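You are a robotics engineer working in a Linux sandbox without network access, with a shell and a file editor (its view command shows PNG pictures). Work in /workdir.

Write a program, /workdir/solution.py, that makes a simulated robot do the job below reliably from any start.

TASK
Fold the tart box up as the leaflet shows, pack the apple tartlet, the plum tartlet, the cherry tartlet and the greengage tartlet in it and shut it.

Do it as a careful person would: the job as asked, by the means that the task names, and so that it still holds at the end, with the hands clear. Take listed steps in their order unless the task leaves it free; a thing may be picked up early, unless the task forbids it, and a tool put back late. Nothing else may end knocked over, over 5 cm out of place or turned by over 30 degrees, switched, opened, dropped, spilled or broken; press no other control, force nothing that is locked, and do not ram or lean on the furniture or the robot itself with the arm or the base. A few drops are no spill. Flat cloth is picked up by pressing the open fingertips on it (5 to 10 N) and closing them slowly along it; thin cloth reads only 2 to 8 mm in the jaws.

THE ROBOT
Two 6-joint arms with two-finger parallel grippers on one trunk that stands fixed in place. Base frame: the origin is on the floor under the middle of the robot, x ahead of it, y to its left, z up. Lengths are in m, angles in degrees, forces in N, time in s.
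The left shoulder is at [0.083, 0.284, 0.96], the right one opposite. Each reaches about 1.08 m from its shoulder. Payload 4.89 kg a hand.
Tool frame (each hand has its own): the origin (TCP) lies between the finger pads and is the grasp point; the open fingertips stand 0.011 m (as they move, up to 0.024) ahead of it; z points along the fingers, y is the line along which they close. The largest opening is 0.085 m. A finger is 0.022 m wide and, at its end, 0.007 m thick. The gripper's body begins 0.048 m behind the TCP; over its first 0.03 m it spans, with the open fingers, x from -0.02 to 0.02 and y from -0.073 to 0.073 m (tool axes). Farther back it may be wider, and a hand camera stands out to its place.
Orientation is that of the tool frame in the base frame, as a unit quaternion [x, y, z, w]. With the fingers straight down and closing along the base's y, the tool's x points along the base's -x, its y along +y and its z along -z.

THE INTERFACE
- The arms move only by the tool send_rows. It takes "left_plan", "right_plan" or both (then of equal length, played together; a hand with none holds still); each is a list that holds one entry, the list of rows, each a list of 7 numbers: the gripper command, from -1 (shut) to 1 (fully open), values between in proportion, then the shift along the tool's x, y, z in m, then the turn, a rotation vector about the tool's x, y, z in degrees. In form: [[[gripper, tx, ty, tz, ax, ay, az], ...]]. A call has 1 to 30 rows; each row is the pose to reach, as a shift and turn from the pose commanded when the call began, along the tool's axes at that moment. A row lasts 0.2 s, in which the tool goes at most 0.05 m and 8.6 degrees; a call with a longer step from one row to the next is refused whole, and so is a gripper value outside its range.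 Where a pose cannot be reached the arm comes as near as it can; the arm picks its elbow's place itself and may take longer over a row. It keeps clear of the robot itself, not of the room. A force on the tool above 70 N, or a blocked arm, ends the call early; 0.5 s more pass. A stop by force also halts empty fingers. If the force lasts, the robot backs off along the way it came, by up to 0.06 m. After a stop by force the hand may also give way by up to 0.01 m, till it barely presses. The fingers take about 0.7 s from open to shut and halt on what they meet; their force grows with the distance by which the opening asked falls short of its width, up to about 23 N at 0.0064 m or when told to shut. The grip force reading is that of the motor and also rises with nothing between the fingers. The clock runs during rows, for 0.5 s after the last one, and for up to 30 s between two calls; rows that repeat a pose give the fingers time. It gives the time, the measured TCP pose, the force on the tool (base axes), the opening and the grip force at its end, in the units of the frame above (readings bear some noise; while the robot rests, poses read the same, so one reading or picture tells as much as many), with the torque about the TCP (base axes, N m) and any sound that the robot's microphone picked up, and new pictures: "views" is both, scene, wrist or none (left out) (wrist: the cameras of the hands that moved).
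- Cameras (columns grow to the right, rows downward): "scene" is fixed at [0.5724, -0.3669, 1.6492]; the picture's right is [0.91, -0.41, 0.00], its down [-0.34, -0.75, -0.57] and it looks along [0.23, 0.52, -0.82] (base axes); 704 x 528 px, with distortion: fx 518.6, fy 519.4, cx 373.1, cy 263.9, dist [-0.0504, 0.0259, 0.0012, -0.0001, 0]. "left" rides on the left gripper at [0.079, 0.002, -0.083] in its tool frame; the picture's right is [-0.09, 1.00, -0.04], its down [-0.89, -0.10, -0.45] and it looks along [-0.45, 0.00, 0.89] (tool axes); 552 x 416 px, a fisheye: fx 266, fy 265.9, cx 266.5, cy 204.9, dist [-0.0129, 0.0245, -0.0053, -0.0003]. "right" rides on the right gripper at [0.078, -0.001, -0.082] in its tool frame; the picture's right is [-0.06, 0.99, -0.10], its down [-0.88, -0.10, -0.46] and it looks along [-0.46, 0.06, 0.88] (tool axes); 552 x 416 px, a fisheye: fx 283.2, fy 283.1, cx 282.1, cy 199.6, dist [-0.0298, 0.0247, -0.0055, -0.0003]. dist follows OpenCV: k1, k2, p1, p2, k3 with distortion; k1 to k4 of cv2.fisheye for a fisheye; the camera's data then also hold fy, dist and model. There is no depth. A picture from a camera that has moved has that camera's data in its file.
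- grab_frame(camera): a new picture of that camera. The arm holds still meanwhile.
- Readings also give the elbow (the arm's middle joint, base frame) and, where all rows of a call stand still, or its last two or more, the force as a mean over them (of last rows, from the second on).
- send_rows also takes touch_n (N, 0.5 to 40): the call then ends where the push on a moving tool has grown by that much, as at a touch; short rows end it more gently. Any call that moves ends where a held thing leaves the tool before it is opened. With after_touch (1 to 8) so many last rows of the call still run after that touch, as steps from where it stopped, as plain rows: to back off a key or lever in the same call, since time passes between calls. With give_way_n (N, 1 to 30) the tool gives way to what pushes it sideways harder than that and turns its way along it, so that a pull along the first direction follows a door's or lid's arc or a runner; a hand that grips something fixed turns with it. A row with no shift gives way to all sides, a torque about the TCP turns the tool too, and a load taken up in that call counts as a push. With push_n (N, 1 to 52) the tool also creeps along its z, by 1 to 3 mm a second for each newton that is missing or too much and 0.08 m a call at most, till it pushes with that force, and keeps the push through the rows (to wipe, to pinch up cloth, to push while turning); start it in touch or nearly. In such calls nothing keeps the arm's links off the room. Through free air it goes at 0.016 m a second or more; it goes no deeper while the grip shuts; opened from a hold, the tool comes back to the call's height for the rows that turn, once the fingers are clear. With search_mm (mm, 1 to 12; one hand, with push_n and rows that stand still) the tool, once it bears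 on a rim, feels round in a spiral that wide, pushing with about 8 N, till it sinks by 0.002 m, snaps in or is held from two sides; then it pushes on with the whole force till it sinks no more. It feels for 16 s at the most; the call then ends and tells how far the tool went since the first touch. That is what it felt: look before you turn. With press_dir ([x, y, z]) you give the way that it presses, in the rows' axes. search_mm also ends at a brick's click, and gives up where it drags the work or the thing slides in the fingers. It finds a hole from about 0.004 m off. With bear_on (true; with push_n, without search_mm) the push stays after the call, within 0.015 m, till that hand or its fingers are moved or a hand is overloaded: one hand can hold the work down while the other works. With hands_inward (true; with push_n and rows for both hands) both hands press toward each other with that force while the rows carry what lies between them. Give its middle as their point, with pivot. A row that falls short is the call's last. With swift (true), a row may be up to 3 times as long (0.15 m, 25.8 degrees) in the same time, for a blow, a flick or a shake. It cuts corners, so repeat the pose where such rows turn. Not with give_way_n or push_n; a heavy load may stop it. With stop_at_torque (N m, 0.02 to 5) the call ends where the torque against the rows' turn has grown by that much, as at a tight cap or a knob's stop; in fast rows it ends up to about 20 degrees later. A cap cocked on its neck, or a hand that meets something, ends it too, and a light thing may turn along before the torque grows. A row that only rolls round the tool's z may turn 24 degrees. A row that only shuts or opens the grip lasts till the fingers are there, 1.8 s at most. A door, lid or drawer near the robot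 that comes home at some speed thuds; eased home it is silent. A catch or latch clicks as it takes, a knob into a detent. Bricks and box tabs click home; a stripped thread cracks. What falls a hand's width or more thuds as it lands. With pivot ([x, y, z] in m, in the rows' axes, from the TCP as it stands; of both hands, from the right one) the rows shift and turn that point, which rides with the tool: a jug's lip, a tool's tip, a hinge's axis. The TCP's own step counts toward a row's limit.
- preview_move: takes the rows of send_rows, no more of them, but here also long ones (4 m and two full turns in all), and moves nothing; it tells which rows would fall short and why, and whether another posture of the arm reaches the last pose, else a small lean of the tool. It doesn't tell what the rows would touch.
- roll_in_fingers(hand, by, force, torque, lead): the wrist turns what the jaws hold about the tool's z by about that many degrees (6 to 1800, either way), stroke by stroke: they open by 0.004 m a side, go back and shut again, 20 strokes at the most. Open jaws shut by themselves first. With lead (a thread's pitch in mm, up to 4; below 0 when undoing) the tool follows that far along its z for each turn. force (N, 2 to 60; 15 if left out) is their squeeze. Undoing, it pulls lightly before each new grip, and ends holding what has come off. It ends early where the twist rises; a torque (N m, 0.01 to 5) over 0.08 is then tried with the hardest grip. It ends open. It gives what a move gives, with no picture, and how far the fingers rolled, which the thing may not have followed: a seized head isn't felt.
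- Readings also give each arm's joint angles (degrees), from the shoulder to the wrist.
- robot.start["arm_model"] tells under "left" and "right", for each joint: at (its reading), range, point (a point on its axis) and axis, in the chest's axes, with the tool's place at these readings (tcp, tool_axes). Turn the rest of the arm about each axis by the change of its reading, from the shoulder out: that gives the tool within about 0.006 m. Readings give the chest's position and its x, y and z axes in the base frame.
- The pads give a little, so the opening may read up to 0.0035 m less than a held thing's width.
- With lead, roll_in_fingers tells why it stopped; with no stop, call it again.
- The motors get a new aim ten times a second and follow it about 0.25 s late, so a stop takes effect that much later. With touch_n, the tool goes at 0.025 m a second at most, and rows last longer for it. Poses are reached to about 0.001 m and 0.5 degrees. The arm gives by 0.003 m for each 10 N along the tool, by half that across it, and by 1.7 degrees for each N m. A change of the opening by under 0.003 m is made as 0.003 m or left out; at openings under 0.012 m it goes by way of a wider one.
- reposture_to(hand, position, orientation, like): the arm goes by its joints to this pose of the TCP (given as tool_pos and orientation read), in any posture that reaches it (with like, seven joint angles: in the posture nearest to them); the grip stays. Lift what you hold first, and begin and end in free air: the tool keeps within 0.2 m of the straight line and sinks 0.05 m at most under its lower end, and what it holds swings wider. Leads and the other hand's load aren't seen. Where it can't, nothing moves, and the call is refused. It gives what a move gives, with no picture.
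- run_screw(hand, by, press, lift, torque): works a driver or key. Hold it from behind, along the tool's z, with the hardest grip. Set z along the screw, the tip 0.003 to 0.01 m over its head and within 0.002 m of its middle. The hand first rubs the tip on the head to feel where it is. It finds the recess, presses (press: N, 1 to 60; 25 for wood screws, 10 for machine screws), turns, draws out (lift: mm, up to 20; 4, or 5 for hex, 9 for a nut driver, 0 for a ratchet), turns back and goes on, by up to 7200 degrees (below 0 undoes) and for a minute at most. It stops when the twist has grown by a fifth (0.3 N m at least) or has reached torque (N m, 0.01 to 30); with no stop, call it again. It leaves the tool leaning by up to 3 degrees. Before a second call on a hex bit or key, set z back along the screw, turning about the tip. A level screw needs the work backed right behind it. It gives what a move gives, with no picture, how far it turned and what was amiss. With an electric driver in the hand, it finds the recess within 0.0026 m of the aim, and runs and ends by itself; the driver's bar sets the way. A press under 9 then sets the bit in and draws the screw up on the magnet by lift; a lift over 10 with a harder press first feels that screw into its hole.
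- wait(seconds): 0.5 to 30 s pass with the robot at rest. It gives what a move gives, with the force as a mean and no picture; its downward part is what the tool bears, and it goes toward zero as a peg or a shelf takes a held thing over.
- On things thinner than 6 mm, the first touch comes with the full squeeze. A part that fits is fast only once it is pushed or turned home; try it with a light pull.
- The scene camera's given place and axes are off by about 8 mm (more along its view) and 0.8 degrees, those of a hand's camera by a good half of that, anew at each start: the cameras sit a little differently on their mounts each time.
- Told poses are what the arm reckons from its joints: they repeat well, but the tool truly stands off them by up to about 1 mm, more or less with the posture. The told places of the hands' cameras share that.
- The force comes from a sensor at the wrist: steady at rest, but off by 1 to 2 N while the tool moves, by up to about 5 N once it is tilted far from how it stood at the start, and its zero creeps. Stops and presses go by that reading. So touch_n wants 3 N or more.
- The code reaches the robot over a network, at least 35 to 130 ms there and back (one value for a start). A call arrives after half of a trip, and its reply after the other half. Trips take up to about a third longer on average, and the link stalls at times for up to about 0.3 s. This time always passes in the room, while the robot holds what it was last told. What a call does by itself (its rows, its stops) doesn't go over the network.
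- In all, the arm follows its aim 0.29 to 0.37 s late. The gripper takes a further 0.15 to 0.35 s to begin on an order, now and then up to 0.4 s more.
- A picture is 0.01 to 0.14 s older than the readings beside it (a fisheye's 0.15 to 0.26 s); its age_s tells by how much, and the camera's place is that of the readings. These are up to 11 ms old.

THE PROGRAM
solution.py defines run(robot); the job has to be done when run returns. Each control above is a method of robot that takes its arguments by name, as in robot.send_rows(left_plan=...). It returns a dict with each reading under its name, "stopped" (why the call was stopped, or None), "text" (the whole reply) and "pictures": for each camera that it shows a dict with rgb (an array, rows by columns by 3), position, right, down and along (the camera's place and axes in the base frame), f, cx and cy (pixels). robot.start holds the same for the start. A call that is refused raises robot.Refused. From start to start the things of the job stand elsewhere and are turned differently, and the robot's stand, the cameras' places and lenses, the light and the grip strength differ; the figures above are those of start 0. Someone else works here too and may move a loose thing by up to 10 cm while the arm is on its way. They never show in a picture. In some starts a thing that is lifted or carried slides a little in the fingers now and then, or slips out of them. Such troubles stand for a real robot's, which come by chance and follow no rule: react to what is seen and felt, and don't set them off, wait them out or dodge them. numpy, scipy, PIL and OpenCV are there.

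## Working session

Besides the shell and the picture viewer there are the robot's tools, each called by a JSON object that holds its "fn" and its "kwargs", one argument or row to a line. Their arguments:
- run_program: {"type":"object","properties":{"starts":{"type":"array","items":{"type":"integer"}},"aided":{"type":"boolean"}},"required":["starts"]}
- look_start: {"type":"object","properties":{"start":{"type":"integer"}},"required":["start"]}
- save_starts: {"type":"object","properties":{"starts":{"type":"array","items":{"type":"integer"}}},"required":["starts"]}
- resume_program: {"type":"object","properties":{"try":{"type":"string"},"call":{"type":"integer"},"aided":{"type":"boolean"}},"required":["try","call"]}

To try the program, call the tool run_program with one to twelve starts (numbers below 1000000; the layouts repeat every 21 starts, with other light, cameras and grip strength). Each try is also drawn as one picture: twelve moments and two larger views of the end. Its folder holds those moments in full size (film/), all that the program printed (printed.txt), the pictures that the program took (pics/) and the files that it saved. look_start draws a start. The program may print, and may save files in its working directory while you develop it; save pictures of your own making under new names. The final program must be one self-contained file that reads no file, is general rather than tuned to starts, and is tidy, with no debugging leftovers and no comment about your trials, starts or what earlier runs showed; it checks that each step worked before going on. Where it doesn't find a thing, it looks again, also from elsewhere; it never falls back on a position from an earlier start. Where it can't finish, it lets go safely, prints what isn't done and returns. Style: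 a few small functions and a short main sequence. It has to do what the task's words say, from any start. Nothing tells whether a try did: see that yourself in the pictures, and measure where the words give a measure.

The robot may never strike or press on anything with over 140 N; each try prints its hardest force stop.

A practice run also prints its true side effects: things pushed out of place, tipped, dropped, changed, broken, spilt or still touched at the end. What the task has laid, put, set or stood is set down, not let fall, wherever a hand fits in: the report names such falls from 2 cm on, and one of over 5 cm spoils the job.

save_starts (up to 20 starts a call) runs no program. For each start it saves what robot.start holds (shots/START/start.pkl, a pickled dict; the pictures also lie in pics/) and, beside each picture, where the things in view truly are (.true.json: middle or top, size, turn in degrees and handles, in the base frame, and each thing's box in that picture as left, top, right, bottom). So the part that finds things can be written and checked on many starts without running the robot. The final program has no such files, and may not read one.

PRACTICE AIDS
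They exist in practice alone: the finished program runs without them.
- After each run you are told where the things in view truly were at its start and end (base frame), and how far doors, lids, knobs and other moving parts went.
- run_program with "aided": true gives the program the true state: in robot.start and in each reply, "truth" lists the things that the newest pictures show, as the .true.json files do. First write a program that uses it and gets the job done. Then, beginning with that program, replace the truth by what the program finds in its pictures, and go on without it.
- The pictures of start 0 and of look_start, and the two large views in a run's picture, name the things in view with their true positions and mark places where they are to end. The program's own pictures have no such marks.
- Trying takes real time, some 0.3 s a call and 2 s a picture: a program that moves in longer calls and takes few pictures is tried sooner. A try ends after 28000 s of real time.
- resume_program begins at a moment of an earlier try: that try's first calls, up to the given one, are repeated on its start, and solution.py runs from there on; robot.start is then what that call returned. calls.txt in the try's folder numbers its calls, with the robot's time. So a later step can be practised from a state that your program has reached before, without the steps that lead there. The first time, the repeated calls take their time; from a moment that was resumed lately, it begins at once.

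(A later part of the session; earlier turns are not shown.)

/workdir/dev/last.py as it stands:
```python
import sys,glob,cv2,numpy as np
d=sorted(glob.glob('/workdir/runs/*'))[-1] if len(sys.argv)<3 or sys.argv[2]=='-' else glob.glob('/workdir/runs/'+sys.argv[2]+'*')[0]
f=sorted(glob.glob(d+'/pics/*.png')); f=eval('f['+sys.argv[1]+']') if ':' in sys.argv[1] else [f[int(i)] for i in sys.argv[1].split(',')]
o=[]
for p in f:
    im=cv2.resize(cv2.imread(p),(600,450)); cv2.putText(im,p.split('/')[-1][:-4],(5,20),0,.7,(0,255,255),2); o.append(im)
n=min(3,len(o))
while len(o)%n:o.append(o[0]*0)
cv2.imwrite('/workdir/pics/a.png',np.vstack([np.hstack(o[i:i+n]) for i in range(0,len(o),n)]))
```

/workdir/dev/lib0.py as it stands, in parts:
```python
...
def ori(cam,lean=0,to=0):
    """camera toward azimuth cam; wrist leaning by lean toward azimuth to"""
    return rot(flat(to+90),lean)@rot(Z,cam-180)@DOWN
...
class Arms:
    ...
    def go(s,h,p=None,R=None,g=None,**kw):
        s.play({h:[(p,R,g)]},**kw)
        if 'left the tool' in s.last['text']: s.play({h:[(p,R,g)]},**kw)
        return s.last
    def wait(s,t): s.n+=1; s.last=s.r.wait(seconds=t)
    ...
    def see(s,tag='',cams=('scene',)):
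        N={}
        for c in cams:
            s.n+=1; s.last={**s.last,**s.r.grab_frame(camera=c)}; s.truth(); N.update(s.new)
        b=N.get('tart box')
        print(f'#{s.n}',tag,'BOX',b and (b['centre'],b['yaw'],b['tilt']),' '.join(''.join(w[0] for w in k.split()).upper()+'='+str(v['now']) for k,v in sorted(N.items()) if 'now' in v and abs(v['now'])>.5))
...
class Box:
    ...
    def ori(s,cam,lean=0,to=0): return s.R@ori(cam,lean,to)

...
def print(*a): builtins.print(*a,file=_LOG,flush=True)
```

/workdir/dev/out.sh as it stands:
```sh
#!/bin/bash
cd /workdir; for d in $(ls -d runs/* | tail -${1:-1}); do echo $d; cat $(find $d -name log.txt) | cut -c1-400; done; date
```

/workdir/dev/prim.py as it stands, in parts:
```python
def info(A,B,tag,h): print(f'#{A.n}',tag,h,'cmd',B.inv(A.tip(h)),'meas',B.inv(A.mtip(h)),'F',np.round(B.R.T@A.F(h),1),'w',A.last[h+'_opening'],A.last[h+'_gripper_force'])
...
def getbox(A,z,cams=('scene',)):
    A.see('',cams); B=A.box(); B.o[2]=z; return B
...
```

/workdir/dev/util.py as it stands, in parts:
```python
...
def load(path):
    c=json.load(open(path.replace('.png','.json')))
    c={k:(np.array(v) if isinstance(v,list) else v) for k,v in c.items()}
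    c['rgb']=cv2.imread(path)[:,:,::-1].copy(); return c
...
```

View /workdir/pics/a.png

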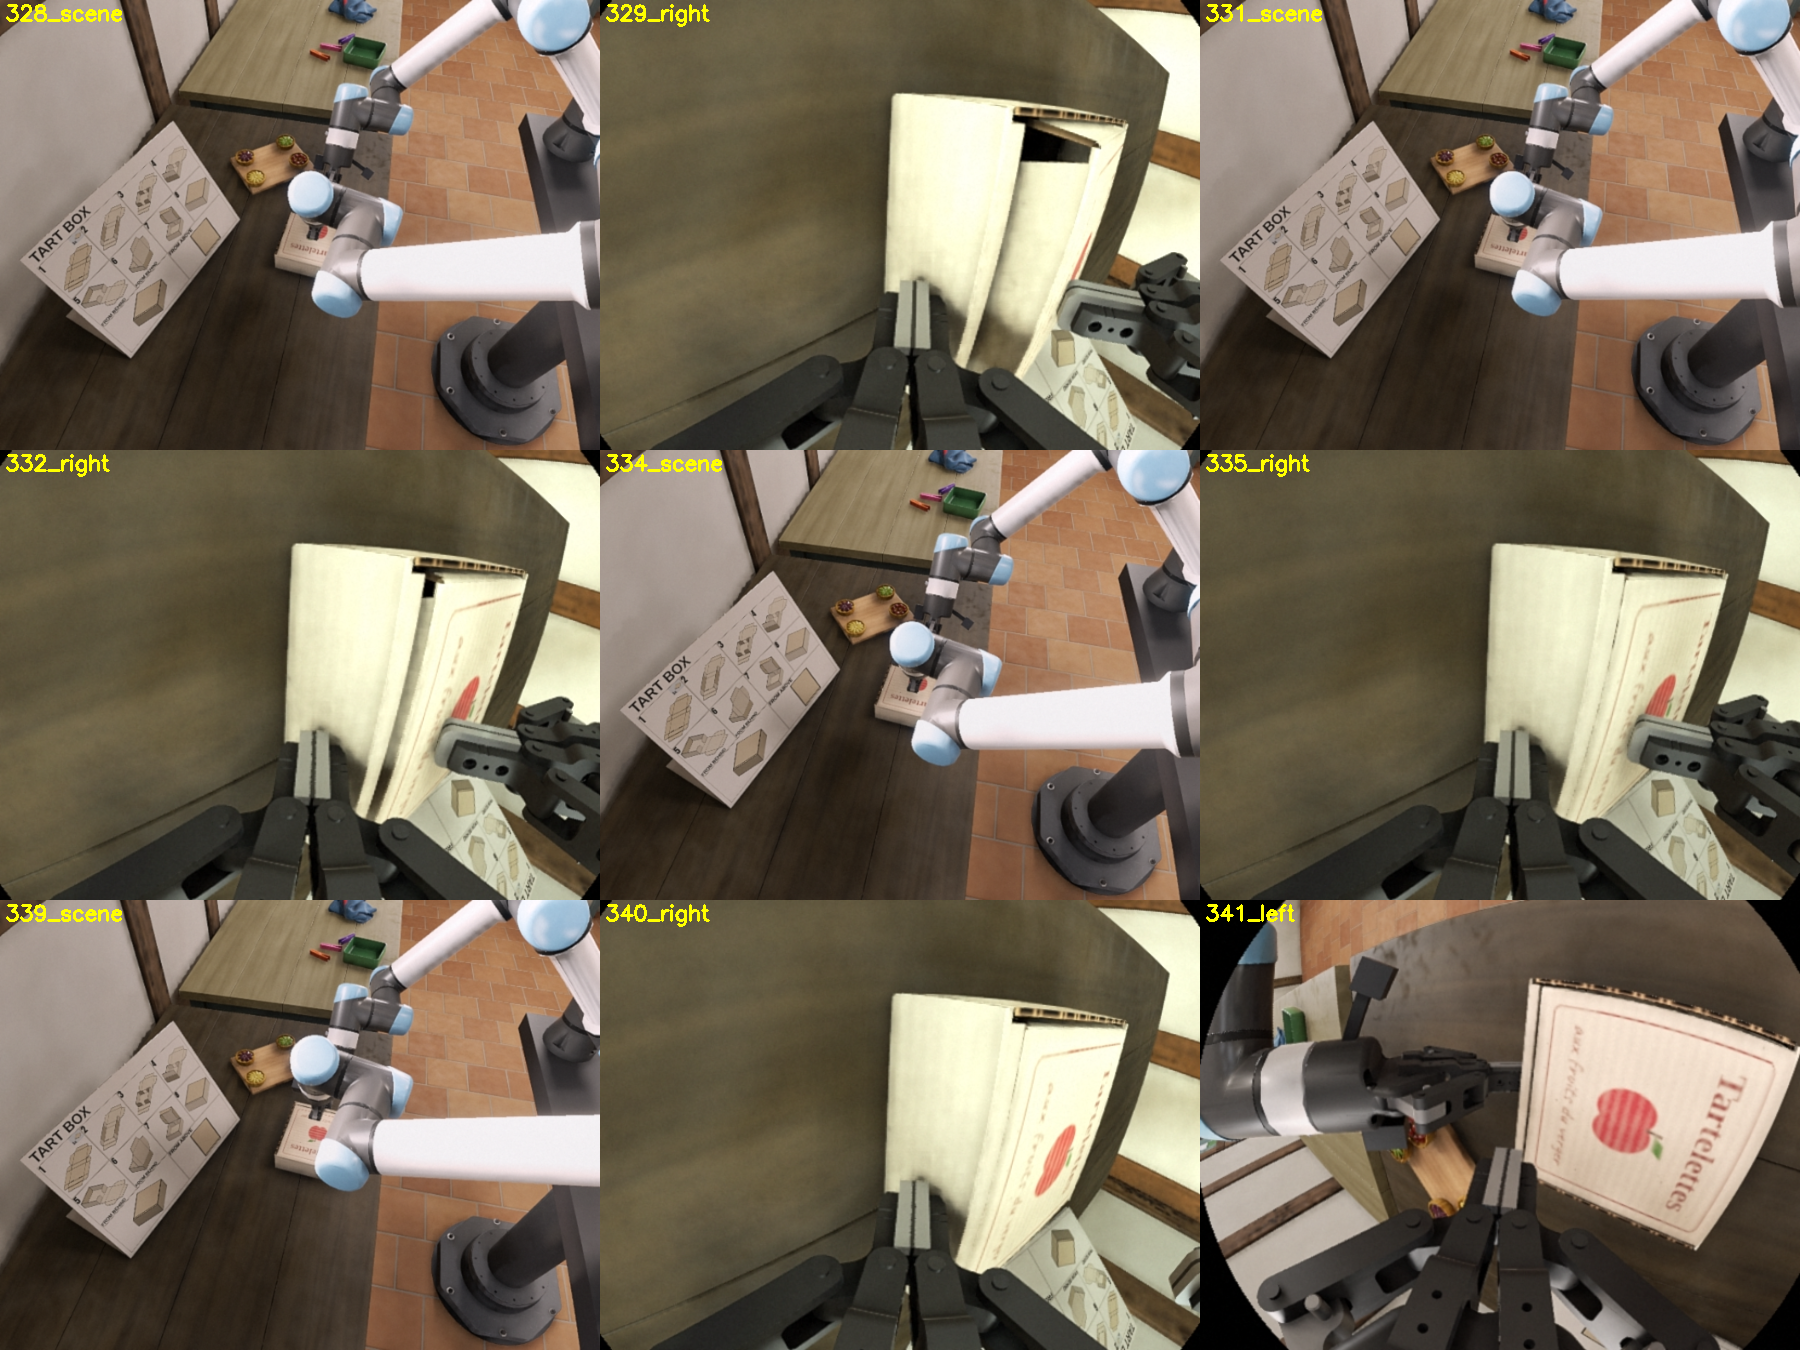

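```bash
cd /workdir && python3 - <<'E'
import json,glob
for s in (20,0,5,30):
    f=glob.glob(f'shots/{s}/pics/*scene.true.json') or glob.glob(f'shots/{s}/*scene.true.json')
    t=json.load(open(f[0])); t=t['things'] if isinstance(t,dict) else t
    for x in t:
        if 'tartlet' in x['name'] or 'board' in x['name']: print(s,x)
E
cat > dev/e14.py <<'E'
def run(robot):
    A=Arms(robot); z=.737; B=getbox(A,z); h=Rr
    A.go(h,[.8,-.2,.95],ori(180),.085); A.see('',(h,'scene'))
    for n,sq,(x,y) in(('cherry',.001,(-34,36)),('greengage',.002,(34,36)),('apple',.0035,(-34,-28)),('plum',.006,(34,-28))):
        t=A.T[n+' tartlet']; p=np.array(t['centre']); w=t['size'][0]; print(t)
        R=ori(225 if x*y>0 else 135,0 if n in('cherry','greengage') else 12,195)
        p[2]=z+.012+.004
        A.go(h,p+Z*.1,R,w+.014,hold=2); A.see('',(h,)); A.go(h,p,hold=2); A.see('',(h,)); info(A,B,'at',h)
        A.go(h,g=w+.004,hold=3); info(A,B,'near',h)
        A.go(h,g=w-sq,hold=4); info(A,B,'grip',h); A.wait(1); info(A,B,'grip',h)
        A.go(h,p+Z*.1,step=.015,hold=3); info(A,B,'up',h); A.see('',(h,))
        A.go(h,B(x,y,100),step=.03); A.go(h,B(x,y,8),step=.015,hold=3); info(A,B,'down',h); A.see('',(h,))
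        A.go(h,g=w+.006,hold=3); A.go(h,B(x,y,110)); A.see('',(h,))
E
cat dev/lib0.py dev/prim.py dev/e14.py > solution.py
```

```text
20 {'name': 'apple tartlet', 'centre': [0.937, -0.122, 0.759], 'size': [0.057, 0.057, 0.02], 'yaw': -64.0, 'tilt': 0, 'foot_top_z': [0.749, 0.769], 'box': [287, 199, 312, 220]}
20 {'name': 'plum tartlet', 'centre': [0.986, -0.196, 0.759], 'size': [0.057, 0.057, 0.02], 'yaw': -150.0, 'tilt': 0, 'foot_top_z': [0.749, 0.769], 'box': [275, 176, 299, 196]}
20 {'name': 'cherry tartlet', 'centre': [0.833, -0.217, 0.759], 'size': [0.057, 0.057, 0.02], 'yaw': 175.0, 'tilt': 0, 'foot_top_z': [0.749, 0.769], 'box': [339, 178, 363, 198]}
20 {'name': 'greengage tartlet', 'centre': [0.887, -0.286, 0.759], 'size': [0.057, 0.057, 0.02], 'yaw': -118.0, 'tilt': 0, 'foot_top_z': [0.749, 0.769], 'box': [324, 157, 347, 176]}
20 {'name': 'pastry board', 'centre': [0.908, -0.204, 0.743], 'size': [0.155, 0.204, 0.012], 'yaw': 130.0, 'tilt': 0, 'foot_top_z': [0.737, 0.749], 'box': [270, 167, 370, 228]}
0 {'name': 'apple tartlet', 'centre': [0.957, -0.135, 0.761], 'size': [0.052, 0.052, 0.02], 'yaw': -59.0, 'tilt': 0, 'foot_top_z': [0.751, 0.772], 'box': [499, 361, 528, 390]}
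0 {'name': 'plum tartlet', 'centre': [0.842, -0.204, 0.761], 'size': [0.052, 0.052, 0.02], 'yaw': -137.0, 'tilt': 0, 'foot_top_z': [0.751, 0.772], 'box': [463, 420, 494, 452]}
0 {'name': 'cherry tartlet', 'centre': [0.939, -0.214, 0.761], 'size': [0.052, 0.052, 0.02], 'yaw': 58.0, 'tilt': 0, 'foot_top_z': [0.751, 0.772], 'box': [514, 403, 545, 434]}
0 {'name': 'greengage tartlet', 'centre': [0.892, -0.118, 0.761], 'size': [0.052, 0.052, 0.02], 'yaw': -175.0, 'tilt': 0, 'foot_top_z': [0.751, 0.772], 'box': [463, 366, 493, 395]}
5 {'name': 'apple tartlet', 'centre': [0.953, 0.02, 0.757], 'size': [0.051, 0.051, 0.022], 'yaw': 134.0, 'tilt': 0, 'foot_top_z': [0.746, 0.768], 'box': [426, 169, 445, 186]}
5 {'name': 'plum tartlet', 'centre': [1.022, 0.0, 0.757], 'size': [0.051, 0.051, 0.022], 'yaw': -158.0, 'tilt': 0, 'foot_top_z': [0.746, 0.768], 'box': [412, 154, 430, 171]}
5 {'name': 'cherry tartlet', 'centre': [0.903, -0.041, 0.757], 'size': [0.051, 0.051, 0.022], 'yaw': -2.0, 'tilt': 0, 'foot_top_z': [0.746, 0.768], 'box': [454, 167, 473, 184]}
5 {'name': 'greengage tartlet', 'centre': [0.955, -0.125, 0.757], 'size': [0.051, 0.051, 0.022], 'yaw': 21.0, 'tilt': 0, 'foot_top_z': [0.746, 0.768], 'box': [458, 145, 477, 161]}
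30 {'name': 'apple tartlet', 'centre': [0.897, -0.068, 0.753], 'size': [0.056, 0.056, 0.021], 'yaw': 58.0, 'tilt': 0, 'foot_top_z': [0.743, 0.764], 'box': [410, 216, 437, 237]}
30 {'name': 'plum tartlet', 'centre': [0.822, -0.16, 0.753], 'size': [0.056, 0.056, 0.021], 'yaw': 54.0, 'tilt': 0, 'foot_top_z': [0.743, 0.764], 'box': [461, 209, 487, 229]}
30 {'name': 'cherry tartlet', 'centre': [0.864, -0.228, 0.753], 'size': [0.056, 0.056, 0.021], 'yaw': -172.0, 'tilt': 0, 'foot_top_z': [0.743, 0.764], 'box': [459, 190, 484, 209]}
30 {'name': 'greengage tartlet', 'centre': [0.938, -0.139, 0.753], 'size': [0.056, 0.056, 0.021], 'yaw': -103.0, 'tilt': 0, 'foot_top_z': [0.743, 0.764], 'box': [412, 197, 437, 216]}
30 {'name': 'pastry board', 'centre': [0.882, -0.139, 0.737], 'size': [0.16, 0.198, 0.012], 'yaw': -42.0, 'tilt': 0, 'foot_top_z': [0.731, 0.743], 'box': [394, 197, 496, 249]}
```

{"fn": "resume_program", "kwargs": {
  "try": "032_start20",
  "call": 237,
  "aided": true
}}

```text
start 20: the program ran to its end; ended at 524 s after 65 calls; force stops 0; side effects: none; picture: runs/035_start20/film.png
truly, at the start (base frame, m): tart box middle [0.731, 0.065, 0.738], turned -4.0 degrees; apple tartlet middle [0.937, -0.122, 0.759], turned -64.0 degrees; tart box inside top [0.731, 0.067, 0.74], turned -4.0 degrees; plum tartlet middle [0.986, -0.196, 0.759], turned -150.0 degrees; cherry tartlet middle [0.833, -0.217, 0.759], turned 175.0 degrees; greengage tartlet middle [0.887, -0.286, 0.759], turned -118.0 degrees; tart box left back ear middle [0.634, 0.181, 0.738], turned to 0.0 degrees (shut 90.0, open 0.0); tart box left side middle [0.627, 0.072, 0.738], turned to -0.0 degrees (shut 90.0, open 0.0); tart box left lid wing middle [0.651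, 0.289, 0.738], turned to 0.0 degrees (shut 90.0, open 0.0); tart box left front ear middle [0.619, -0.038, 0.738], turned to -0.0 degrees (shut 90.0, open 0.0); tart box back wall middle [0.738, 0.175, 0.738], turned to -0.0 degrees (shut 90.0, open 0.0); tart box lid middle [0.745, 0.279, 0.738], turned to 0.0 degrees (shut 90.0, open 0.0); tart box front wall middle [0.724, -0.044, 0.738], turned to -0.0 degrees (shut 90.0, open 0.0); pastry board middle [0.908, -0.204, 0.743], turned 130.0 degrees; tart box inner wall middle [0.72, -0.102, 0.738], turned to 0.0 degrees (shut 90.0, open 0.0); tart box wall top middle [0.722, -0.073, 0.738], turned to -0.0 degrees (shut 90.0, open 0.0)
truly, at the end (base frame, m): tart box middle [0.735, 0.052, 0.738], turned -6.0 degrees; apple tartlet middle [0.936, -0.124, 0.759], turned -61.0 degrees; tart box inside top [0.735, 0.054, 0.74], turned -6.0 degrees; plum tartlet middle [0.769, 0.022, 0.75], turned -149.0 degrees; cherry tartlet middle [0.834, -0.219, 0.759], turned 174.0 degrees; greengage tartlet middle [0.886, -0.29, 0.759], turned -122.0 degrees; tart box wall top middle [0.727, -0.028, 0.79], turned to 84.5 degrees (shut 90.0, open 0.0); tart box right side middle [0.814, 0.045, 0.764], turned to 88.8 degrees (shut 90.0, open 0.0); tart box inner wall middle [0.727, -0.024, 0.765], turned to 94.7 degrees (shut 90.0, open 0.0); tart box left lid wing middle [0.677, 0.255, 0.814], turned to 83.8 degrees (shut 90.0, open 0.0); tart box front wall middle [0.726, -0.032, 0.764], turned to 89.5 degrees (shut 90.0, open 0.0); tart box left front ear middle [0.677, -0.023, 0.765], turned to 89.6 degrees (shut 90.0, open 0.0); tart box right back ear middle [0.794, 0.132, 0.765], turned to 82.2 degrees (shut 90.0, open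 0.0); tart box left side middle [0.655, 0.06, 0.764], turned to 88.8 degrees (shut 90.0, open 0.0); tart box left back ear middle [0.692, 0.14, 0.765], turned to 84.4 degrees (shut 90.0, open 0.0); tart box back wall middle [0.745, 0.159, 0.75], turned to 27.0 degrees (shut 90.0, open 0.0)
truly, parts that move: tart box left back ear turns from 90 (shut) to 0 (open) degrees: 0 at the start, 0 to 84.9 on the way, 84.4 at the end; tart box left side turns from 90 (shut) to 0 (open) degrees: -0 at the start, -0 to 89.3 on the way, 88.8 at the end; tart box left lid wing turns from 90 (shut) to 0 (open) degrees: 0 at the start, 0 to 83.9 on the way, 83.8 at the end; tart box left front ear turns from 90 (shut) to 0 (open) degrees: -0 at the start, -0 to 89.7 on the way, 89.6 at the end; tart box back wall turns from 90 (shut) to 0 (open) degrees: -0 at the start, -0 to 36.7 on the way, 27 at the end; tart box lid turns from 90 (shut) to 0 (open) degrees: 0 at the start, -1 to 0 on the way, -1 at the end; tart box front wall turns from 90 (shut) to 0 (open) degrees: -0 at the start, -0 to 89.5 on the way, 89.5 at the end; tart box inner wall turns from 90 (shut) to 0 (open) degrees: 0 at the start, 0 to 97.1 on the way, 94.7 at the end
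```

```bash
cd /workdir && dev/out.sh | grep -v BOX && python3 dev/last.py "1,3,4,5,6,7,11,-2,-1"
```

```text
runs/035_start20
{'name': 'cherry tartlet', 'centre': [0.833, -0.217, 0.759], 'size': [0.057, 0.057, 0.02], 'yaw': 175.0, 'tilt': 0, 'foot_top_z': [0.749, 0.769]}
#8 at right cmd [ 119.2 -265.8   16. ] meas [ 119.2 -265.6   15.7] F [0.2 1.2 0.8] w 0.0708 0.1
#9 near right cmd [ 119.2 -265.8   16. ] meas [ 119.  -265.7   14.8] F [0.1 1.5 0.6] w 0.0608 0.1
#10 grip right cmd [ 119.2 -265.8   16. ] meas [ 119.2 -265.7   14.7] F [-0.2  0.5  0.8] w 0.056 0.2
#11 grip right cmd [ 119.2 -265.8   16. ] meas [ 119.2 -265.7   14.7] F [0.1 0.5 1.2] w 0.056 0.1
#12 up right cmd [ 119.2 -265.8  116. ] meas [ 118.9 -265.6  115.2] F [0.2 0.6 0.3] w 0.056 0.0
#15 down right cmd [-34.  36.   8.] meas [-33.8  36.5   7.5] F [-0.3  0.7  1.1] w 0.056 0.1
{'name': 'greengage tartlet', 'centre': [0.887, -0.286, 0.759], 'size': [0.057, 0.057, 0.02], 'yaw': -118.0, 'tilt': 0, 'foot_top_z': [0.749, 0.769]}
#23 at right cmd [ 178.9 -329.9   16. ] meas [ 178.4 -330.3   15.2] F [-0.4  0.9  1.1] w 0.0708 0.1
#24 near right cmd [ 178.9 -329.9   16. ] meas [ 178.2 -330.    15.2] F [-0.   0.5  0.8] w 0.0608 0.2
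#25 grip right cmd [ 178.9 -329.9   16. ] meas [ 178.3 -330.3   14.7] F [-0.2  0.8  0.4] w 0.0548 0.2
#26 grip right cmd [ 178.9 -329.9   16. ] meas [ 178.3 -330.3   14.7] F [-0.3  0.6  0.9] w 0.0548 0.3
#27 up right cmd [ 178.9 -329.9  116. ] meas [ 178.6 -329.8  115.1] F [0.5 0.3 0.1] w 0.0548 0.0
#30 down right cmd [34. 36.  8.] meas [35.  36.3  8.9] F [-1.  -0.1  4.3] w 0.0548 0.1
{'name': 'apple tartlet', 'centre': [0.937, -0.122, 0.759], 'size': [0.057, 0.057, 0.02], 'yaw': -64.0, 'tilt': 0, 'foot_top_z': [0.749, 0.769]}
#38 at right cmd [ 214.7 -162.2   16. ] meas [ 214.5 -162.5   14.5] F [-0.2  0.3  0.4] w 0.0708 0.0
#39 near right cmd [ 214.7 -162.2   16. ] meas [ 215.  -162.2   15.1] F [-1.3  1.9  1.1] w 0.0612 0.2
#40 grip right cmd [ 214.7 -162.2   16. ] meas [ 214.1 -162.1   14.9] F [-0.8  1.4  0.4] w 0.0544 0.6
#41 grip right cmd [ 214.7 -162.2   16. ] meas [ 214.1 -162.1   14.9] F [-0.7  1.2  0.7] w 0.0544 1.2
#42 up right cmd [ 214.7 -162.2  116. ] meas [ 214.7 -162.4  114.6] F [-0.5  0.7  0. ] w 0.054 0.0
#45 down right cmd [-34. -28.   8.] meas [-32.9 -26.6  18.4] F [-0.4 -1.6 22.7] w 0.0544 3.3
{'name': 'plum tartlet', 'centre': [0.989, -0.205, 0.759], 'size': [0.057, 0.057, 0.02], 'yaw': -152.0, 'tilt': 0, 'foot_top_z': [0.749, 0.769]}
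#53 at right cmd [ 273.6 -240.5   16. ] meas [ 272.7 -241.9   19.7] F [-2.5 -1.3  8.5] w 0.0712 3.4
#54 near right cmd [ 273.6 -240.5   16. ] meas [ 272.5 -241.8   19. ] F [-2.1 -1.6  8.9] w 0.0616 3.1
#55 grip right cmd [ 273.6 -240.5   16. ] meas [ 272.7 -241.6   18.6] F [-3.2 -2.   8.9] w 0.0516 3.6
#56 grip right cmd [ 273.6 -240.5   16. ] meas [ 272.7 -241.6   18.6] F [-2.7 -2.   8.8] w 0.0516 3.2
#57 up right cmd [ 273.6 -240.5  116. ] meas [ 273.5 -240.6  114.7] F [-0.5 -0.  -0.3] w 0.0512 0.8
   > ['stopped in row 9 (right hand): the held thing left the tool; the commanded pose is now the measured one']
#61 down right cmd [ 34. -28.   8.] meas [ 35.  -27.8  16.9] F [ 0.4  0.2 17.4] w 0.0516 4.1
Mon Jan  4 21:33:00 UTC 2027
```

View /workdir/pics/a.png

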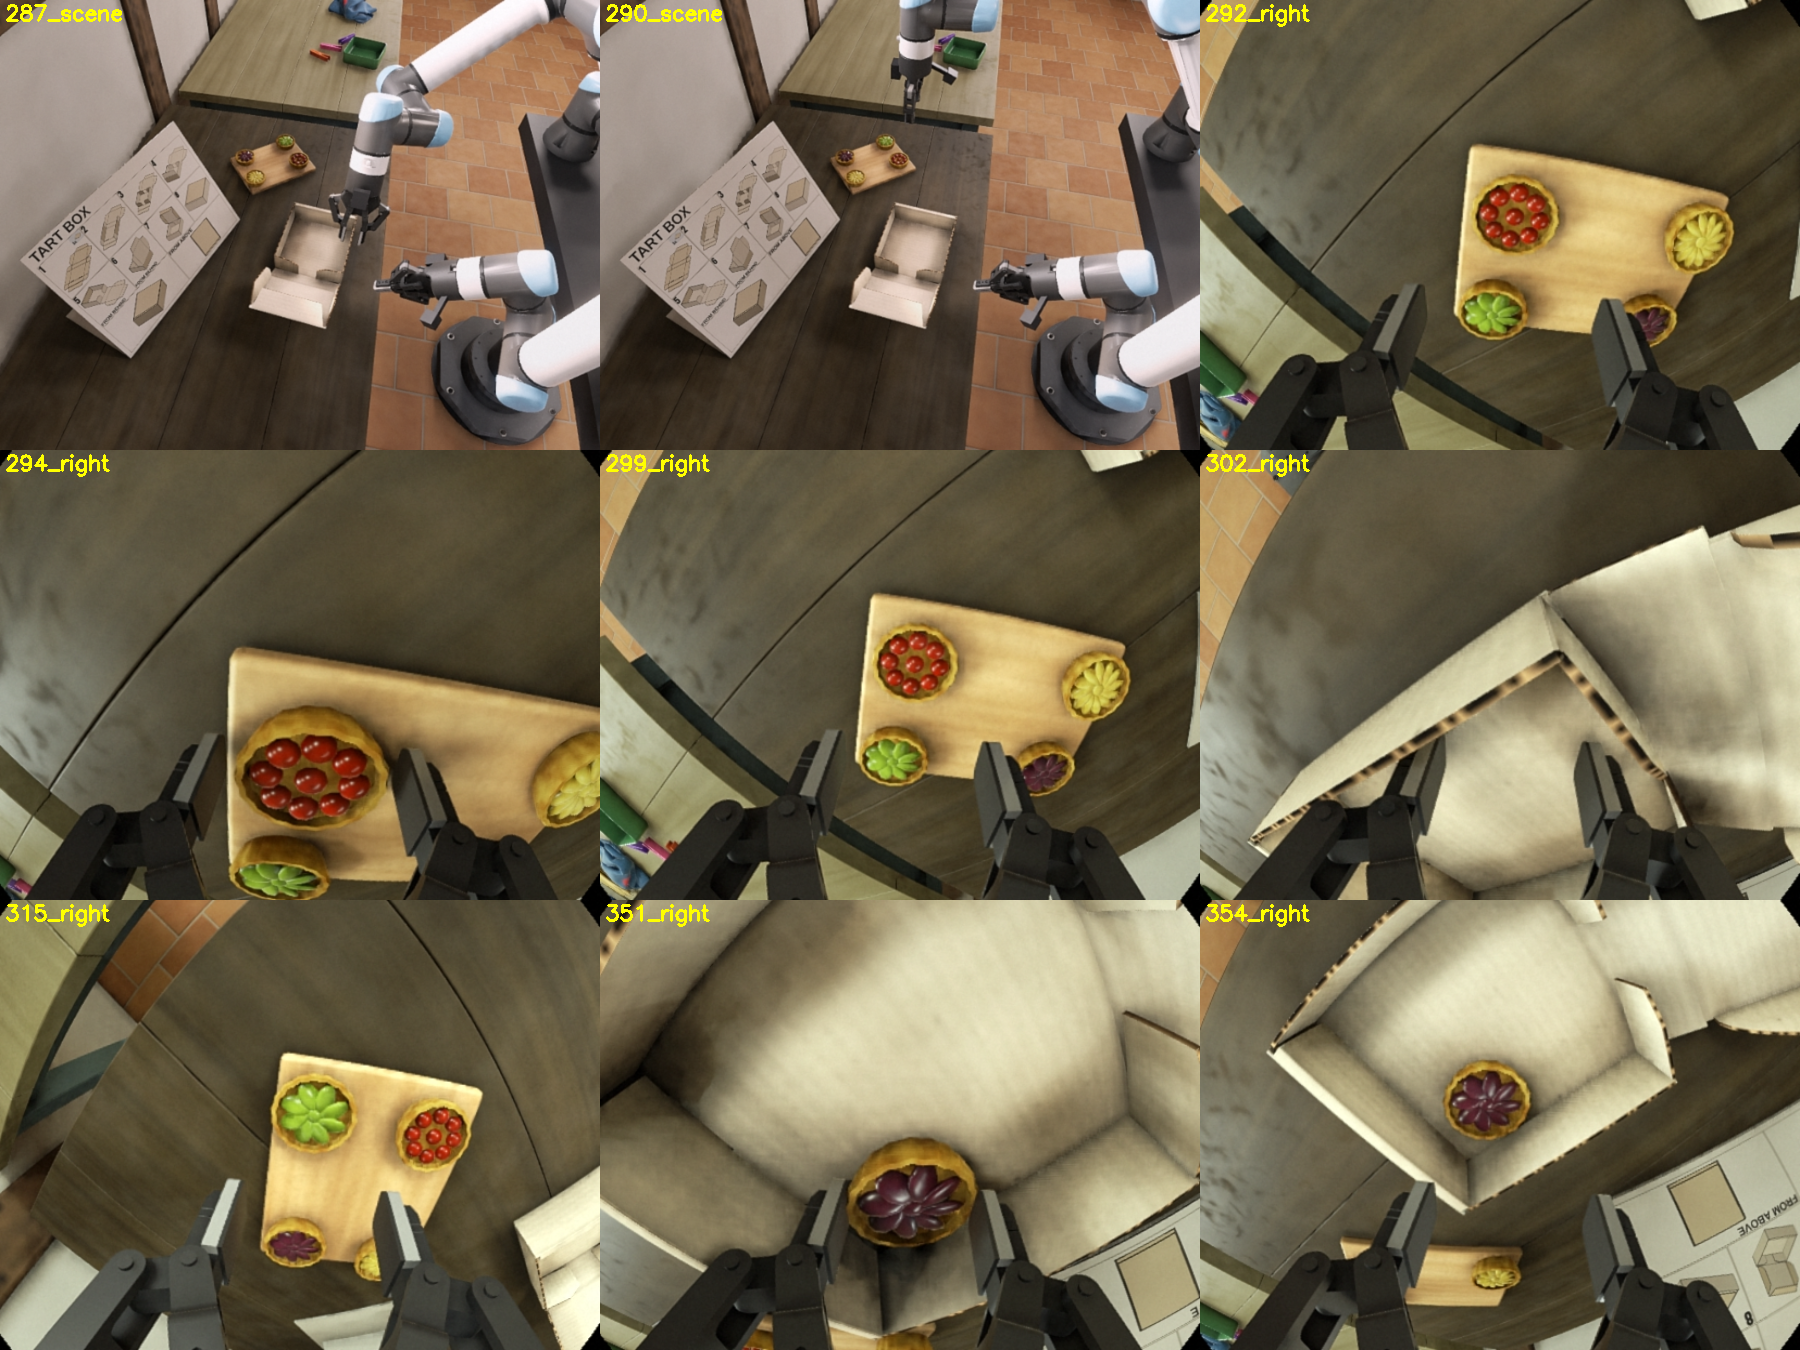

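```bash
cd /workdir && cat > dev/e14.py <<'E'
def run(robot):
    A=Arms(robot); z=.737; B=getbox(A,z); h=Rr
    A.go(h,[.8,-.2,.95],ori(180),.085); A.see('',(h,))
    for n,gs in(('cherry',(54,53,52,51,50)),('greengage',(51,50,49,48)),('apple',(50,47,46,45))):
        t=A.T[n+' tartlet']; p=np.array(t['centre']); w=t['size'][0]; print(t)
        R=ori(180)
        p[2]=z+.012+.004
        A.go(h,p+Z*.1,R,w+.014,hold=2); A.go(h,p,hold=2)
        for g in gs:
            A.go(h,g=.058,hold=2); A.go(h,g=g/1000,hold=5); info(A,B,f'grip {g}',h)
        A.go(h,p+Z*.03,step=.015,hold=5); info(A,B,'up',h); A.see('',(h,)); print(A.T[n+' tartlet'])
        A.go(h,p,step=.01,hold=3); A.go(h,g=w+.006,hold=3); A.go(h,p+Z*.1,hold=5); info(A,B,'free',h)
E
cat dev/lib0.py dev/prim.py dev/e14.py > solution.py
```

```text
(no output)
```

{"fn": "run_program", "kwargs": {
  "starts": [20],
  "aided": true
}}

```text
start 20: the program ran to its end; ended at 87 s after 54 calls; force stops 0; side effects: apple tartlet broken; picture: runs/036_start20/film.png
truly, at the start (base frame, m): tart box middle [0.731, 0.065, 0.738], turned -4.0 degrees; apple tartlet middle [0.937, -0.122, 0.759], turned -64.0 degrees; tart box inside top [0.731, 0.067, 0.74], turned -4.0 degrees; plum tartlet middle [0.986, -0.196, 0.759], turned -150.0 degrees; cherry tartlet middle [0.833, -0.217, 0.759], turned 175.0 degrees; greengage tartlet middle [0.887, -0.286, 0.759], turned -118.0 degrees; tart box left back ear middle [0.634, 0.181, 0.738], turned to 0.0 degrees (shut 90.0, open 0.0); tart box left side middle [0.627, 0.072, 0.738], turned to -0.0 degrees (shut 90.0, open 0.0); tart box left lid wing middle [0.651, 0.289, 0.738], turned to 0.0 degrees (shut 90.0, open 0.0); tart box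 left front ear middle [0.619, -0.038, 0.738], turned to -0.0 degrees (shut 90.0, open 0.0); tart box back wall middle [0.738, 0.175, 0.738], turned to -0.0 degrees (shut 90.0, open 0.0); tart box lid middle [0.745, 0.279, 0.738], turned to 0.0 degrees (shut 90.0, open 0.0); tart box front wall middle [0.724, -0.044, 0.738], turned to -0.0 degrees (shut 90.0, open 0.0); pastry board middle [0.908, -0.204, 0.743], turned 130.0 degrees; tart box inner wall middle [0.72, -0.102, 0.738], turned to 0.0 degrees (shut 90.0, open 0.0); tart box wall top middle [0.722, -0.073, 0.738], turned to -0.0 degrees (shut 90.0, open 0.0)
truly, at the end (base frame, m): tart box middle [0.731, 0.065, 0.738], turned -4.0 degrees; apple tartlet middle [0.937, -0.122, 0.759], turned -64.0 degrees; tart box inside top [0.731, 0.067, 0.74], turned -4.0 degrees; plum tartlet middle [0.986, -0.196, 0.759], turned -150.0 degrees; cherry tartlet middle [0.833, -0.217, 0.759], turned 174.0 degrees; greengage tartlet middle [0.887, -0.286, 0.759], turned -118.0 degrees; pastry board middle [0.908, -0.204, 0.743], turned 130.0 degrees; tart box right front ear middle [0.828, -0.051, 0.738], turned to -0.0 degrees (shut 90.0, open 0.0); tart box right side middle [0.835, 0.058, 0.738], turned to -0.0 degrees (shut 90.0, open 0.0); tart box inner wall middle [0.72, -0.102, 0.738], turned to 0.0 degrees (shut 90.0, open 0.0); tart box wall top middle [0.722, -0.073, 0.738], turned to -0.0 degrees (shut 90.0, open 0.0); tart box front wall middle [0.724, -0.044, 0.738], turned to -0.0 degrees (shut 90.0, open 0.0); tart box left back ear middle [0.634, 0.181, 0.738], turned to 0.0 degrees (shut 90.0, open 0.0); tart box left side middle [0.627, 0.072, 0.738], turned to -0.0 degrees (shut 90.0, open 0.0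); tart box right back ear middle [0.843, 0.167, 0.738], turned to 0.0 degrees (shut 90.0, open 0.0); tart box left front ear middle [0.619, -0.038, 0.738], turned to -0.0 degrees (shut 90.0, open 0.0)
truly, parts that move: tart box left back ear turns from 90 (shut) to 0 (open) degrees: 0 at the start, 0 to 0 on the way, 0 at the end; tart box left side turns from 90 (shut) to 0 (open) degrees: -0 at the start, -0 to -0 on the way, -0 at the end; tart box left lid wing turns from 90 (shut) to 0 (open) degrees: 0 at the start, 0 to 0 on the way, 0 at the end; tart box left front ear turns from 90 (shut) to 0 (open) degrees: -0 at the start, -0 to -0 on the way, -0 at the end; tart box back wall turns from 90 (shut) to 0 (open) degrees: -0 at the start, -0 to -0 on the way, -0 at the end; tart box lid turns from 90 (shut) to 0 (open) degrees: 0 at the start, 0 to 0 on the way, 0 at the end; tart box front wall turns from 90 (shut) to 0 (open) degrees: -0 at the start, -0 to -0 on the way, -0 at the end; tart box inner wall turns from 90 (shut) to 0 (open) degrees: 0 at the start, 0 to 0 on the way, 0 at the end
```

```bash
cd /workdir && dev/out.sh | grep -v BOX
```

```text
runs/036_start20
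{'name': 'cherry tartlet', 'centre': [0.833, -0.217, 0.759], 'size': [0.057, 0.057, 0.02], 'yaw': 175.0, 'tilt': 0, 'foot_top_z': [0.749, 0.769]}
#7 grip 54 right cmd [ 120.5 -274.6   16. ] meas [ 120.7 -275.1   15.8] F [0.3 0.3 0.4] w 0.0544 0.1
#9 grip 53 right cmd [ 120.5 -274.6   16. ] meas [ 120.6 -275.    15.9] F [0.  0.  0.6] w 0.0536 0.9
   > ['stopped in row 6 (right hand): the held thing left the tool; the commanded pose is now the measured one']
#12 grip 52 right cmd [ 120.5 -275.4   16.1] meas [ 120.6 -275.4   16.1] F [ 0.4  0.2 -0.7] w 0.0532 0.2
#14 grip 51 right cmd [ 120.5 -275.4   16.1] meas [ 120.8 -274.9   16.2] F [0.2 0.1 1. ] w 0.0516 1.0
   > ['stopped in row 6 (right hand): the held thing left the tool; the commanded pose is now the measured one']
#17 grip 50 right cmd [ 120.7 -275.1   16. ] meas [ 120.7 -275.1   16. ] F [-0.1  0.5 -0.5] w 0.0512 0.9
#18 up right cmd [ 120.5 -274.6   46. ] meas [ 120.2 -274.5   46.1] F [ 0.1  0.4 -0.6] w 0.0512 0.4
{'name': 'cherry tartlet', 'centre': [0.832, -0.217, 0.789], 'size': [0.057, 0.057, 0.02], 'yaw': 174.0, 'tilt': 0, 'foot_top_z': [0.779, 0.799]}
#22 free right cmd [ 120.5 -274.6  116. ] meas [ 120.  -274.5  115.5] F [0.4 0.5 0.1] w 0.0628 0.1
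{'name': 'greengage tartlet', 'centre': [0.887, -0.286, 0.759], 'size': [0.057, 0.057, 0.02], 'yaw': -118.0, 'tilt': 0, 'foot_top_z': [0.749, 0.769]}
#26 grip 51 right cmd [ 179.  -339.9   16. ] meas [ 179.  -340.1   16.2] F [-0.2  0.1  0.2] w 0.0516 1.7
#28 grip 50 right cmd [ 179.  -339.9   16. ] meas [ 178.9 -339.9   16.3] F [0.1 0.7 0.1] w 0.0508 2.1
#30 grip 49 right cmd [ 179.  -339.9   16. ] meas [ 178.9 -339.6   16.7] F [-0.1 -0.   1.1] w 0.0484 3.4
#32 grip 48 right cmd [ 179.  -339.9   16. ] meas [ 178.8 -339.9   16.5] F [-0.1  0.7  2.2] w 0.0492 3.7
#33 up right cmd [ 179.  -339.9   46. ] meas [ 178.6 -339.8   45.5] F [-0.   0.4 -0.6] w 0.0488 2.9
{'name': 'greengage tartlet', 'centre': [0.887, -0.286, 0.788], 'size': [0.057, 0.057, 0.02], 'yaw': -118.0, 'tilt': 0, 'foot_top_z': [0.778, 0.798]}
#37 free right cmd [ 179.  -339.9  116. ] meas [ 178.4 -339.7  115.9] F [-0.1  0.1  0. ] w 0.0632 0.0
{'name': 'apple tartlet', 'centre': [0.937, -0.122, 0.759], 'size': [0.057, 0.057, 0.02], 'yaw': -64.0, 'tilt': 0, 'foot_top_z': [0.749, 0.769]}
   > ['right hand out of reach, approached as far as the arm can: row 4 (row 4: joint 3 at its end (1 is at the shoulder); short by 0.02 m and 0.0 degrees)']
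#41 grip 50 right cmd [ 218.  -172.9   16. ] meas [ 217.8 -173.    17.4] F [-0.4  0.4  3.1] w 0.0492 3.3
   > ['stopped in row 6 (right hand): the held thing left the tool; the commanded pose is now the measured one']
#44 grip 47 right cmd [ 217.3 -172.9   16.1] meas [ 217.4 -172.9   16.1] F [ 0.1  0.3 -0.2] w 0.0484 2.3
#46 grip 46 right cmd [ 217.3 -172.9   16.1] meas [ 217.8 -172.8   17.5] F [-0.6  0.4  3. ] w 0.0472 3.7
   > ['stopped in row 6 (right hand): the held thing left the tool; the commanded pose is now the measured one']
#49 grip 45 right cmd [ 217.7 -173.1   16.2] meas [ 217.7 -173.1   16.2] F [ 0.2  0.4 -0.3] w 0.0456 1.4
#50 up right cmd [ 218.  -172.9   46. ] meas [ 216.5 -173.1   45.4] F [ 0.1  0.5 -0.2] w 0.0456 0.9
{'name': 'apple tartlet', 'centre': [0.936, -0.122, 0.788], 'size': [0.057, 0.057, 0.02], 'yaw': -64.0, 'tilt': 0, 'foot_top_z': [0.778, 0.799]}
   > ['right hand out of reach, approached as far as the arm can: row 2 (row 2: joint 3 at its end (1 is at the shoulder); short by 0.023 m and 0.0 degrees)']
#54 free right cmd [ 215.9 -173.5   60.2] meas [ 215.9 -173.5   60.2] F [0.5 0.2 0.1] w 0.0632 0.0
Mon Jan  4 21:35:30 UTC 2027
```

```bash
cd /workdir && grep -o '^#[0-9]*\|BW=[0-9.]*' runs/035_start20/log.txt | tr '\n' ' ' | grep -o '#[0-9]* BW=[0-9.]*' | tr '\n' ';'; echo; python3 - <<'E'
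import json,glob,numpy as np,pickle
for s in range(21):
    T={}
    for f in glob.glob(f'shots/{s}/pics/*.true.json'):
        t=json.load(open(f)); t=t['things'] if isinstance(t,dict) else t
        T.update({x['name']:x for x in t})
    d=sorted(round(float(np.hypot(x['centre'][0]-.06,x['centre'][1]+.42)),3) for n,x in T.items() if 'tartlet' in n)
    b=T['tart box']; p=T['pastry board']
    print(s,'box',b['centre'],b['yaw'],'board',p['centre'][:2],p['yaw'],d,[ (n,x['centre'][:2],x.get('yaw')) for n,x in T.items() if not any(k in n for k in('tart','board'))])
st=pickle.load(open('shots/20/start.pkl','rb'));print(st['arm_model'])
E
```

```text
#1 BW=36.7;#4 BW=36.7;#6 BW=36.7;#8 BW=36.7;#13 BW=36.7;#16 BW=36.7;#19 BW=36.7;#21 BW=36.7;#23 BW=36.7;#28 BW=36.7;#31 BW=36.6;#34 BW=35.5;#36 BW=35.5;#38 BW=35.5;#43 BW=35.5;#46 BW=35.4;#49 BW=34.8;#51 BW=34.8;#53 BW=34.8;#58 BW=34.8;#62 BW=34.6;#65 BW=27.0;Traceback (most recent call last):
  File "<stdin>", line 8, in <module>
KeyError: 'pastry board'
```

```bash
cd /workdir && python3 - <<'E'
import json,glob,numpy as np,pickle
for s in range(21):
    T={}
    for f in glob.glob(f'shots/{s+21}/pics/*.true.json')+glob.glob(f'shots/{s}/pics/*.true.json'):
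        t=json.load(open(f)); t=t['things'] if isinstance(t,dict) else t
        T.update({x['name']:x for x in t})
    d=sorted(round(float(np.hypot(x['centre'][0]-.06,x['centre'][1]+.42)),3) for n,x in T.items() if 'tartlet' in n)
    b=T['tart box']; p=T.get('pastry board',{'centre':[0,0],'yaw':0})
    print(s,'box',b['centre'],b['yaw'],'board',p['centre'][:2],p['yaw'],d,[ (n,x['centre'][:2],x.get('yaw')) for n,x in T.items() if not any(k in n for k in('tart','board'))])
st=pickle.load(open('shots/20/start.pkl','rb'));print(st['arm_model']); print({k:v for k,v in st.items() if k not in('arm_model','pictures','text')}); print({k:v for k,v in st['pictures']['left'].items() if k!='rgb'})
E
python3 - <<'E'
import cv2,glob,numpy as np
o=[]
for s in range(20):
    im=cv2.resize(cv2.imread(glob.glob(f'/workdir/shots/{s}/pics/*scene.png')[0]),(400,300),interpolation=cv2.INTER_AREA); cv2.putText(im,str(s),(5,22),0,.8,(0,255,255),2); o.append(im)
cv2.imwrite('/workdir/pics/a.png',np.vstack([np.hstack(o[i:i+5]) for i in range(0,20,5)]))
E
```

```text
0 box [0.833, 0.425, 0.74] -178.0 board [0, 0] 0 [0.811, 0.885, 0.903, 0.941] []
1 box [0.801, 0.137, 0.748] -11.0 board [0.816, -0.241] -43.0 [0.727, 0.758, 0.798, 0.829] []
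2 box [0.796, 0.131, 0.747] 15.0 board [0.859, -0.312] -66.0 [0.734, 0.759, 0.827, 0.842] []
3 box [0.806, -0.045, 0.743] 47.0 board [0.705, -0.286] -166.0 [0.603, 0.608, 0.684, 0.697] []
4 box [0.811, 0.059, 0.734] -12.0 board [0.835, -0.253] 97.0 [0.724, 0.73, 0.829, 0.849] []
5 box [0.812, 0.378, 0.737] 23.0 board [0, 0] 0 [0.924, 0.942, 0.996, 1.05] []
6 box [0.814, 0.111, 0.737] 0.0 board [0.805, -0.246] 6.0 [0.707, 0.727, 0.792, 0.824] []
7 box [0.757, 0.136, 0.75] 30.0 board [0, 0] 0 [0.824, 0.836, 0.939, 0.941] []
8 box [0.815, 0.09, 0.734] 34.0 board [0.893, -0.247] -28.0 [0.788, 0.845, 0.86, 0.92] []
9 box [0.763, 0.236, 0.732] -26.0 board [0.882, -0.139] -42.0 [0.805, 0.827, 0.908, 0.922] []
10 box [0.746, 0.252, 0.741] 16.0 board [0, 0] 0 [0.786, 0.797, 0.869, 0.886] []
11 box [0.791, 0.231, 0.734] 173.0 board [0, 0] 0 [0.922, 0.95, 0.993, 1.018] []
12 box [0.726, 0.116, 0.741] -9.0 board [0, 0] 0 [0.904, 0.931, 1.002, 1.02] []
13 box [0.809, 0.498, 0.74] -176.0 board [0, 0] 0 [0.845, 0.919, 0.925, 0.984] []
14 box [0.768, 0.201, 0.734] -34.0 board [0.738, -0.417] -107.0 [0.594, 0.648, 0.715, 0.718] []
15 box [0.755, 0.265, 0.749] -18.0 board [0.823, -0.157] 146.0 [0.735, 0.802, 0.812, 0.88] []
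16 box [0.772, 0.359, 0.739] 46.0 board [0, 0] 0 [0.922, 0.942, 1.007, 1.032] []
17 box [0.697, 0.223, 0.737] -8.0 board [0.811, -0.158] 134.0 [0.727, 0.78, 0.845, 0.886] []
18 box [0.752, 0.286, 0.748] 42.0 board [0.822, -0.057] 128.0 [0.767, 0.81, 0.872, 0.895] []
19 box [0.741, 0.286, 0.739] 17.0 board [0.813, -0.162] 57.0 [0.735, 0.805, 0.809, 0.861] []
20 box [0.731, 0.065, 0.738] -4.0 board [0.908, -0.204] 130.0 [0.799, 0.838, 0.926, 0.953] []
{'left': {'at': [15.98, 8.74, 0.0, 98.06, 106.78, 90.0, 15.95], 'range': [[-170.0, 170.0], [-95.0, 112.0], [0.0, 0.0], [2.0, 164.0], [-66.0, 273.0], [-170.0, 170.0], [-175.0, 175.0]], 'point': [[0.06, 0.42, 0.0], [0.022, 0.2873, 0.0], [0.022, 0.2873, 0.0], [0.1202, 0.3955, 0.4201], [0.481, 0.2922, 0.3067], [0.446, 0.1701, 0.3067], [0.5421, 0.1426, 0.2067]], 'axis': [[0.0, 0.0, -1.0], [0.2753, 0.9614, 0.0], [0.0, 0.0, 0.0], [0.2753, 0.9614, 0.0], [-0.2753, -0.9614, 0.0], [0.9614, -0.2753, -0.0003], [0.0003, -0.0001, 1.0]], 'slides': [False, False, False, False, False, False, False], 'tcp': [0.5421, 0.1426, 0.0647], 'tool_axes': [[-1.0, 0.0005, 0.0003], [0.0005, 1.0, 0.0001], [-0.0003, 0.0001, -1.0]]}, 'right': {'at': [-7.86, 19.29, 0.0, 84.23, 103.53, 90.0, -7.86], 'range': [[-170.0, 170.0], [-95.0, 112.0], [0.0, 0.0], [2.0, 164.0], [-66.0, 273.0], [-170.0, 170.0], [-175.0, 175.0]], 'point': [[0.06, -0.42, 0.0], [0.0789, -0.2833, 0.0], [0.0789, -0.2833, 0.0], [0.2, -0.4323, 0.4011], [0.5776, -0.4844, 0.3095], [0.595, -0.3586, 0.3095], [0.694, -0.3723, 0.2095]], 'axis': [[0.0, 0.0, 1.0], [0.1367, 0.9906, 0.0], [0.0, 0.0, 0.0], [0.1367, 0.9906, 0.0], [-0.1367, -0.9906, 0.0], [-0.9906, 0.1367, -0.0002], [0.0001, -0.0001, -1.0]], 'slides': [False, False, False, False, False, False, False], 'tcp': [0.6941, -0.3723, 0.0675], 'tool_axes':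 [[-1.0, 0.0, -0.0001], [0.0, 1.0, -0.0001], [0.0001, -0.0001, -1.0]]}}
{'stopped': None, 't': 0.0, 'left_tool_pos': [0.542, 0.1427, 1.0246], 'left_orientation': [0.0, 1.0, 0.0, 0.0], 'left_wrist_force': [0.0, 0.0, 0.0], 'left_ft_torque': [0.0, 0.0, 0.0], 'left_opening': 0.0852, 'left_gripper_force': 0.1, 'left_joint angles': [16.0, 8.7, 0.0, 98.1, 106.8, 90.0, 15.9], 'left_elbow': [0.1201, 0.3949, 1.38], 'right_tool_pos': [0.6941, -0.3721, 1.0274], 'right_orientation': [0.0, 1.0, 0.0, 0.0], 'right_wrist_force': [0.0, 0.0, 0.0], 'right_ft_torque': [0.0, 0.0, 0.0], 'right_opening': 0.0852, 'right_gripper_force': 0.1, 'right_joint angles': [-7.9, 19.3, 0.0, 84.2, 103.5, 90.0, -7.9], 'right_elbow': [0.2001, -0.4319, 1.3611], 'chest position': [-0.0, -0.0, 0.9599], 'chest axes': [[1.0, 0.0, 0.0], [0.0, 1.0, 0.0], [0.0, 0.0, 1.0]]}
{'position': array([0.4664, 0.1452, 1.1015]), 'right': array([-0.0737,  0.9941, -0.0798]), 'down': array([0.8679, 0.1034, 0.4858]), 'along': array([ 0.4912, -0.0334, -0.8704]), 'f': 256.8, 'cx': 290.2, 'cy': 206.1, 'fy': 256.7, 'dist': array([-0.0056,  0.0323, -0.008 , -0.0006]), 'model': 'fisheye', 'age_s': 0.197}
```

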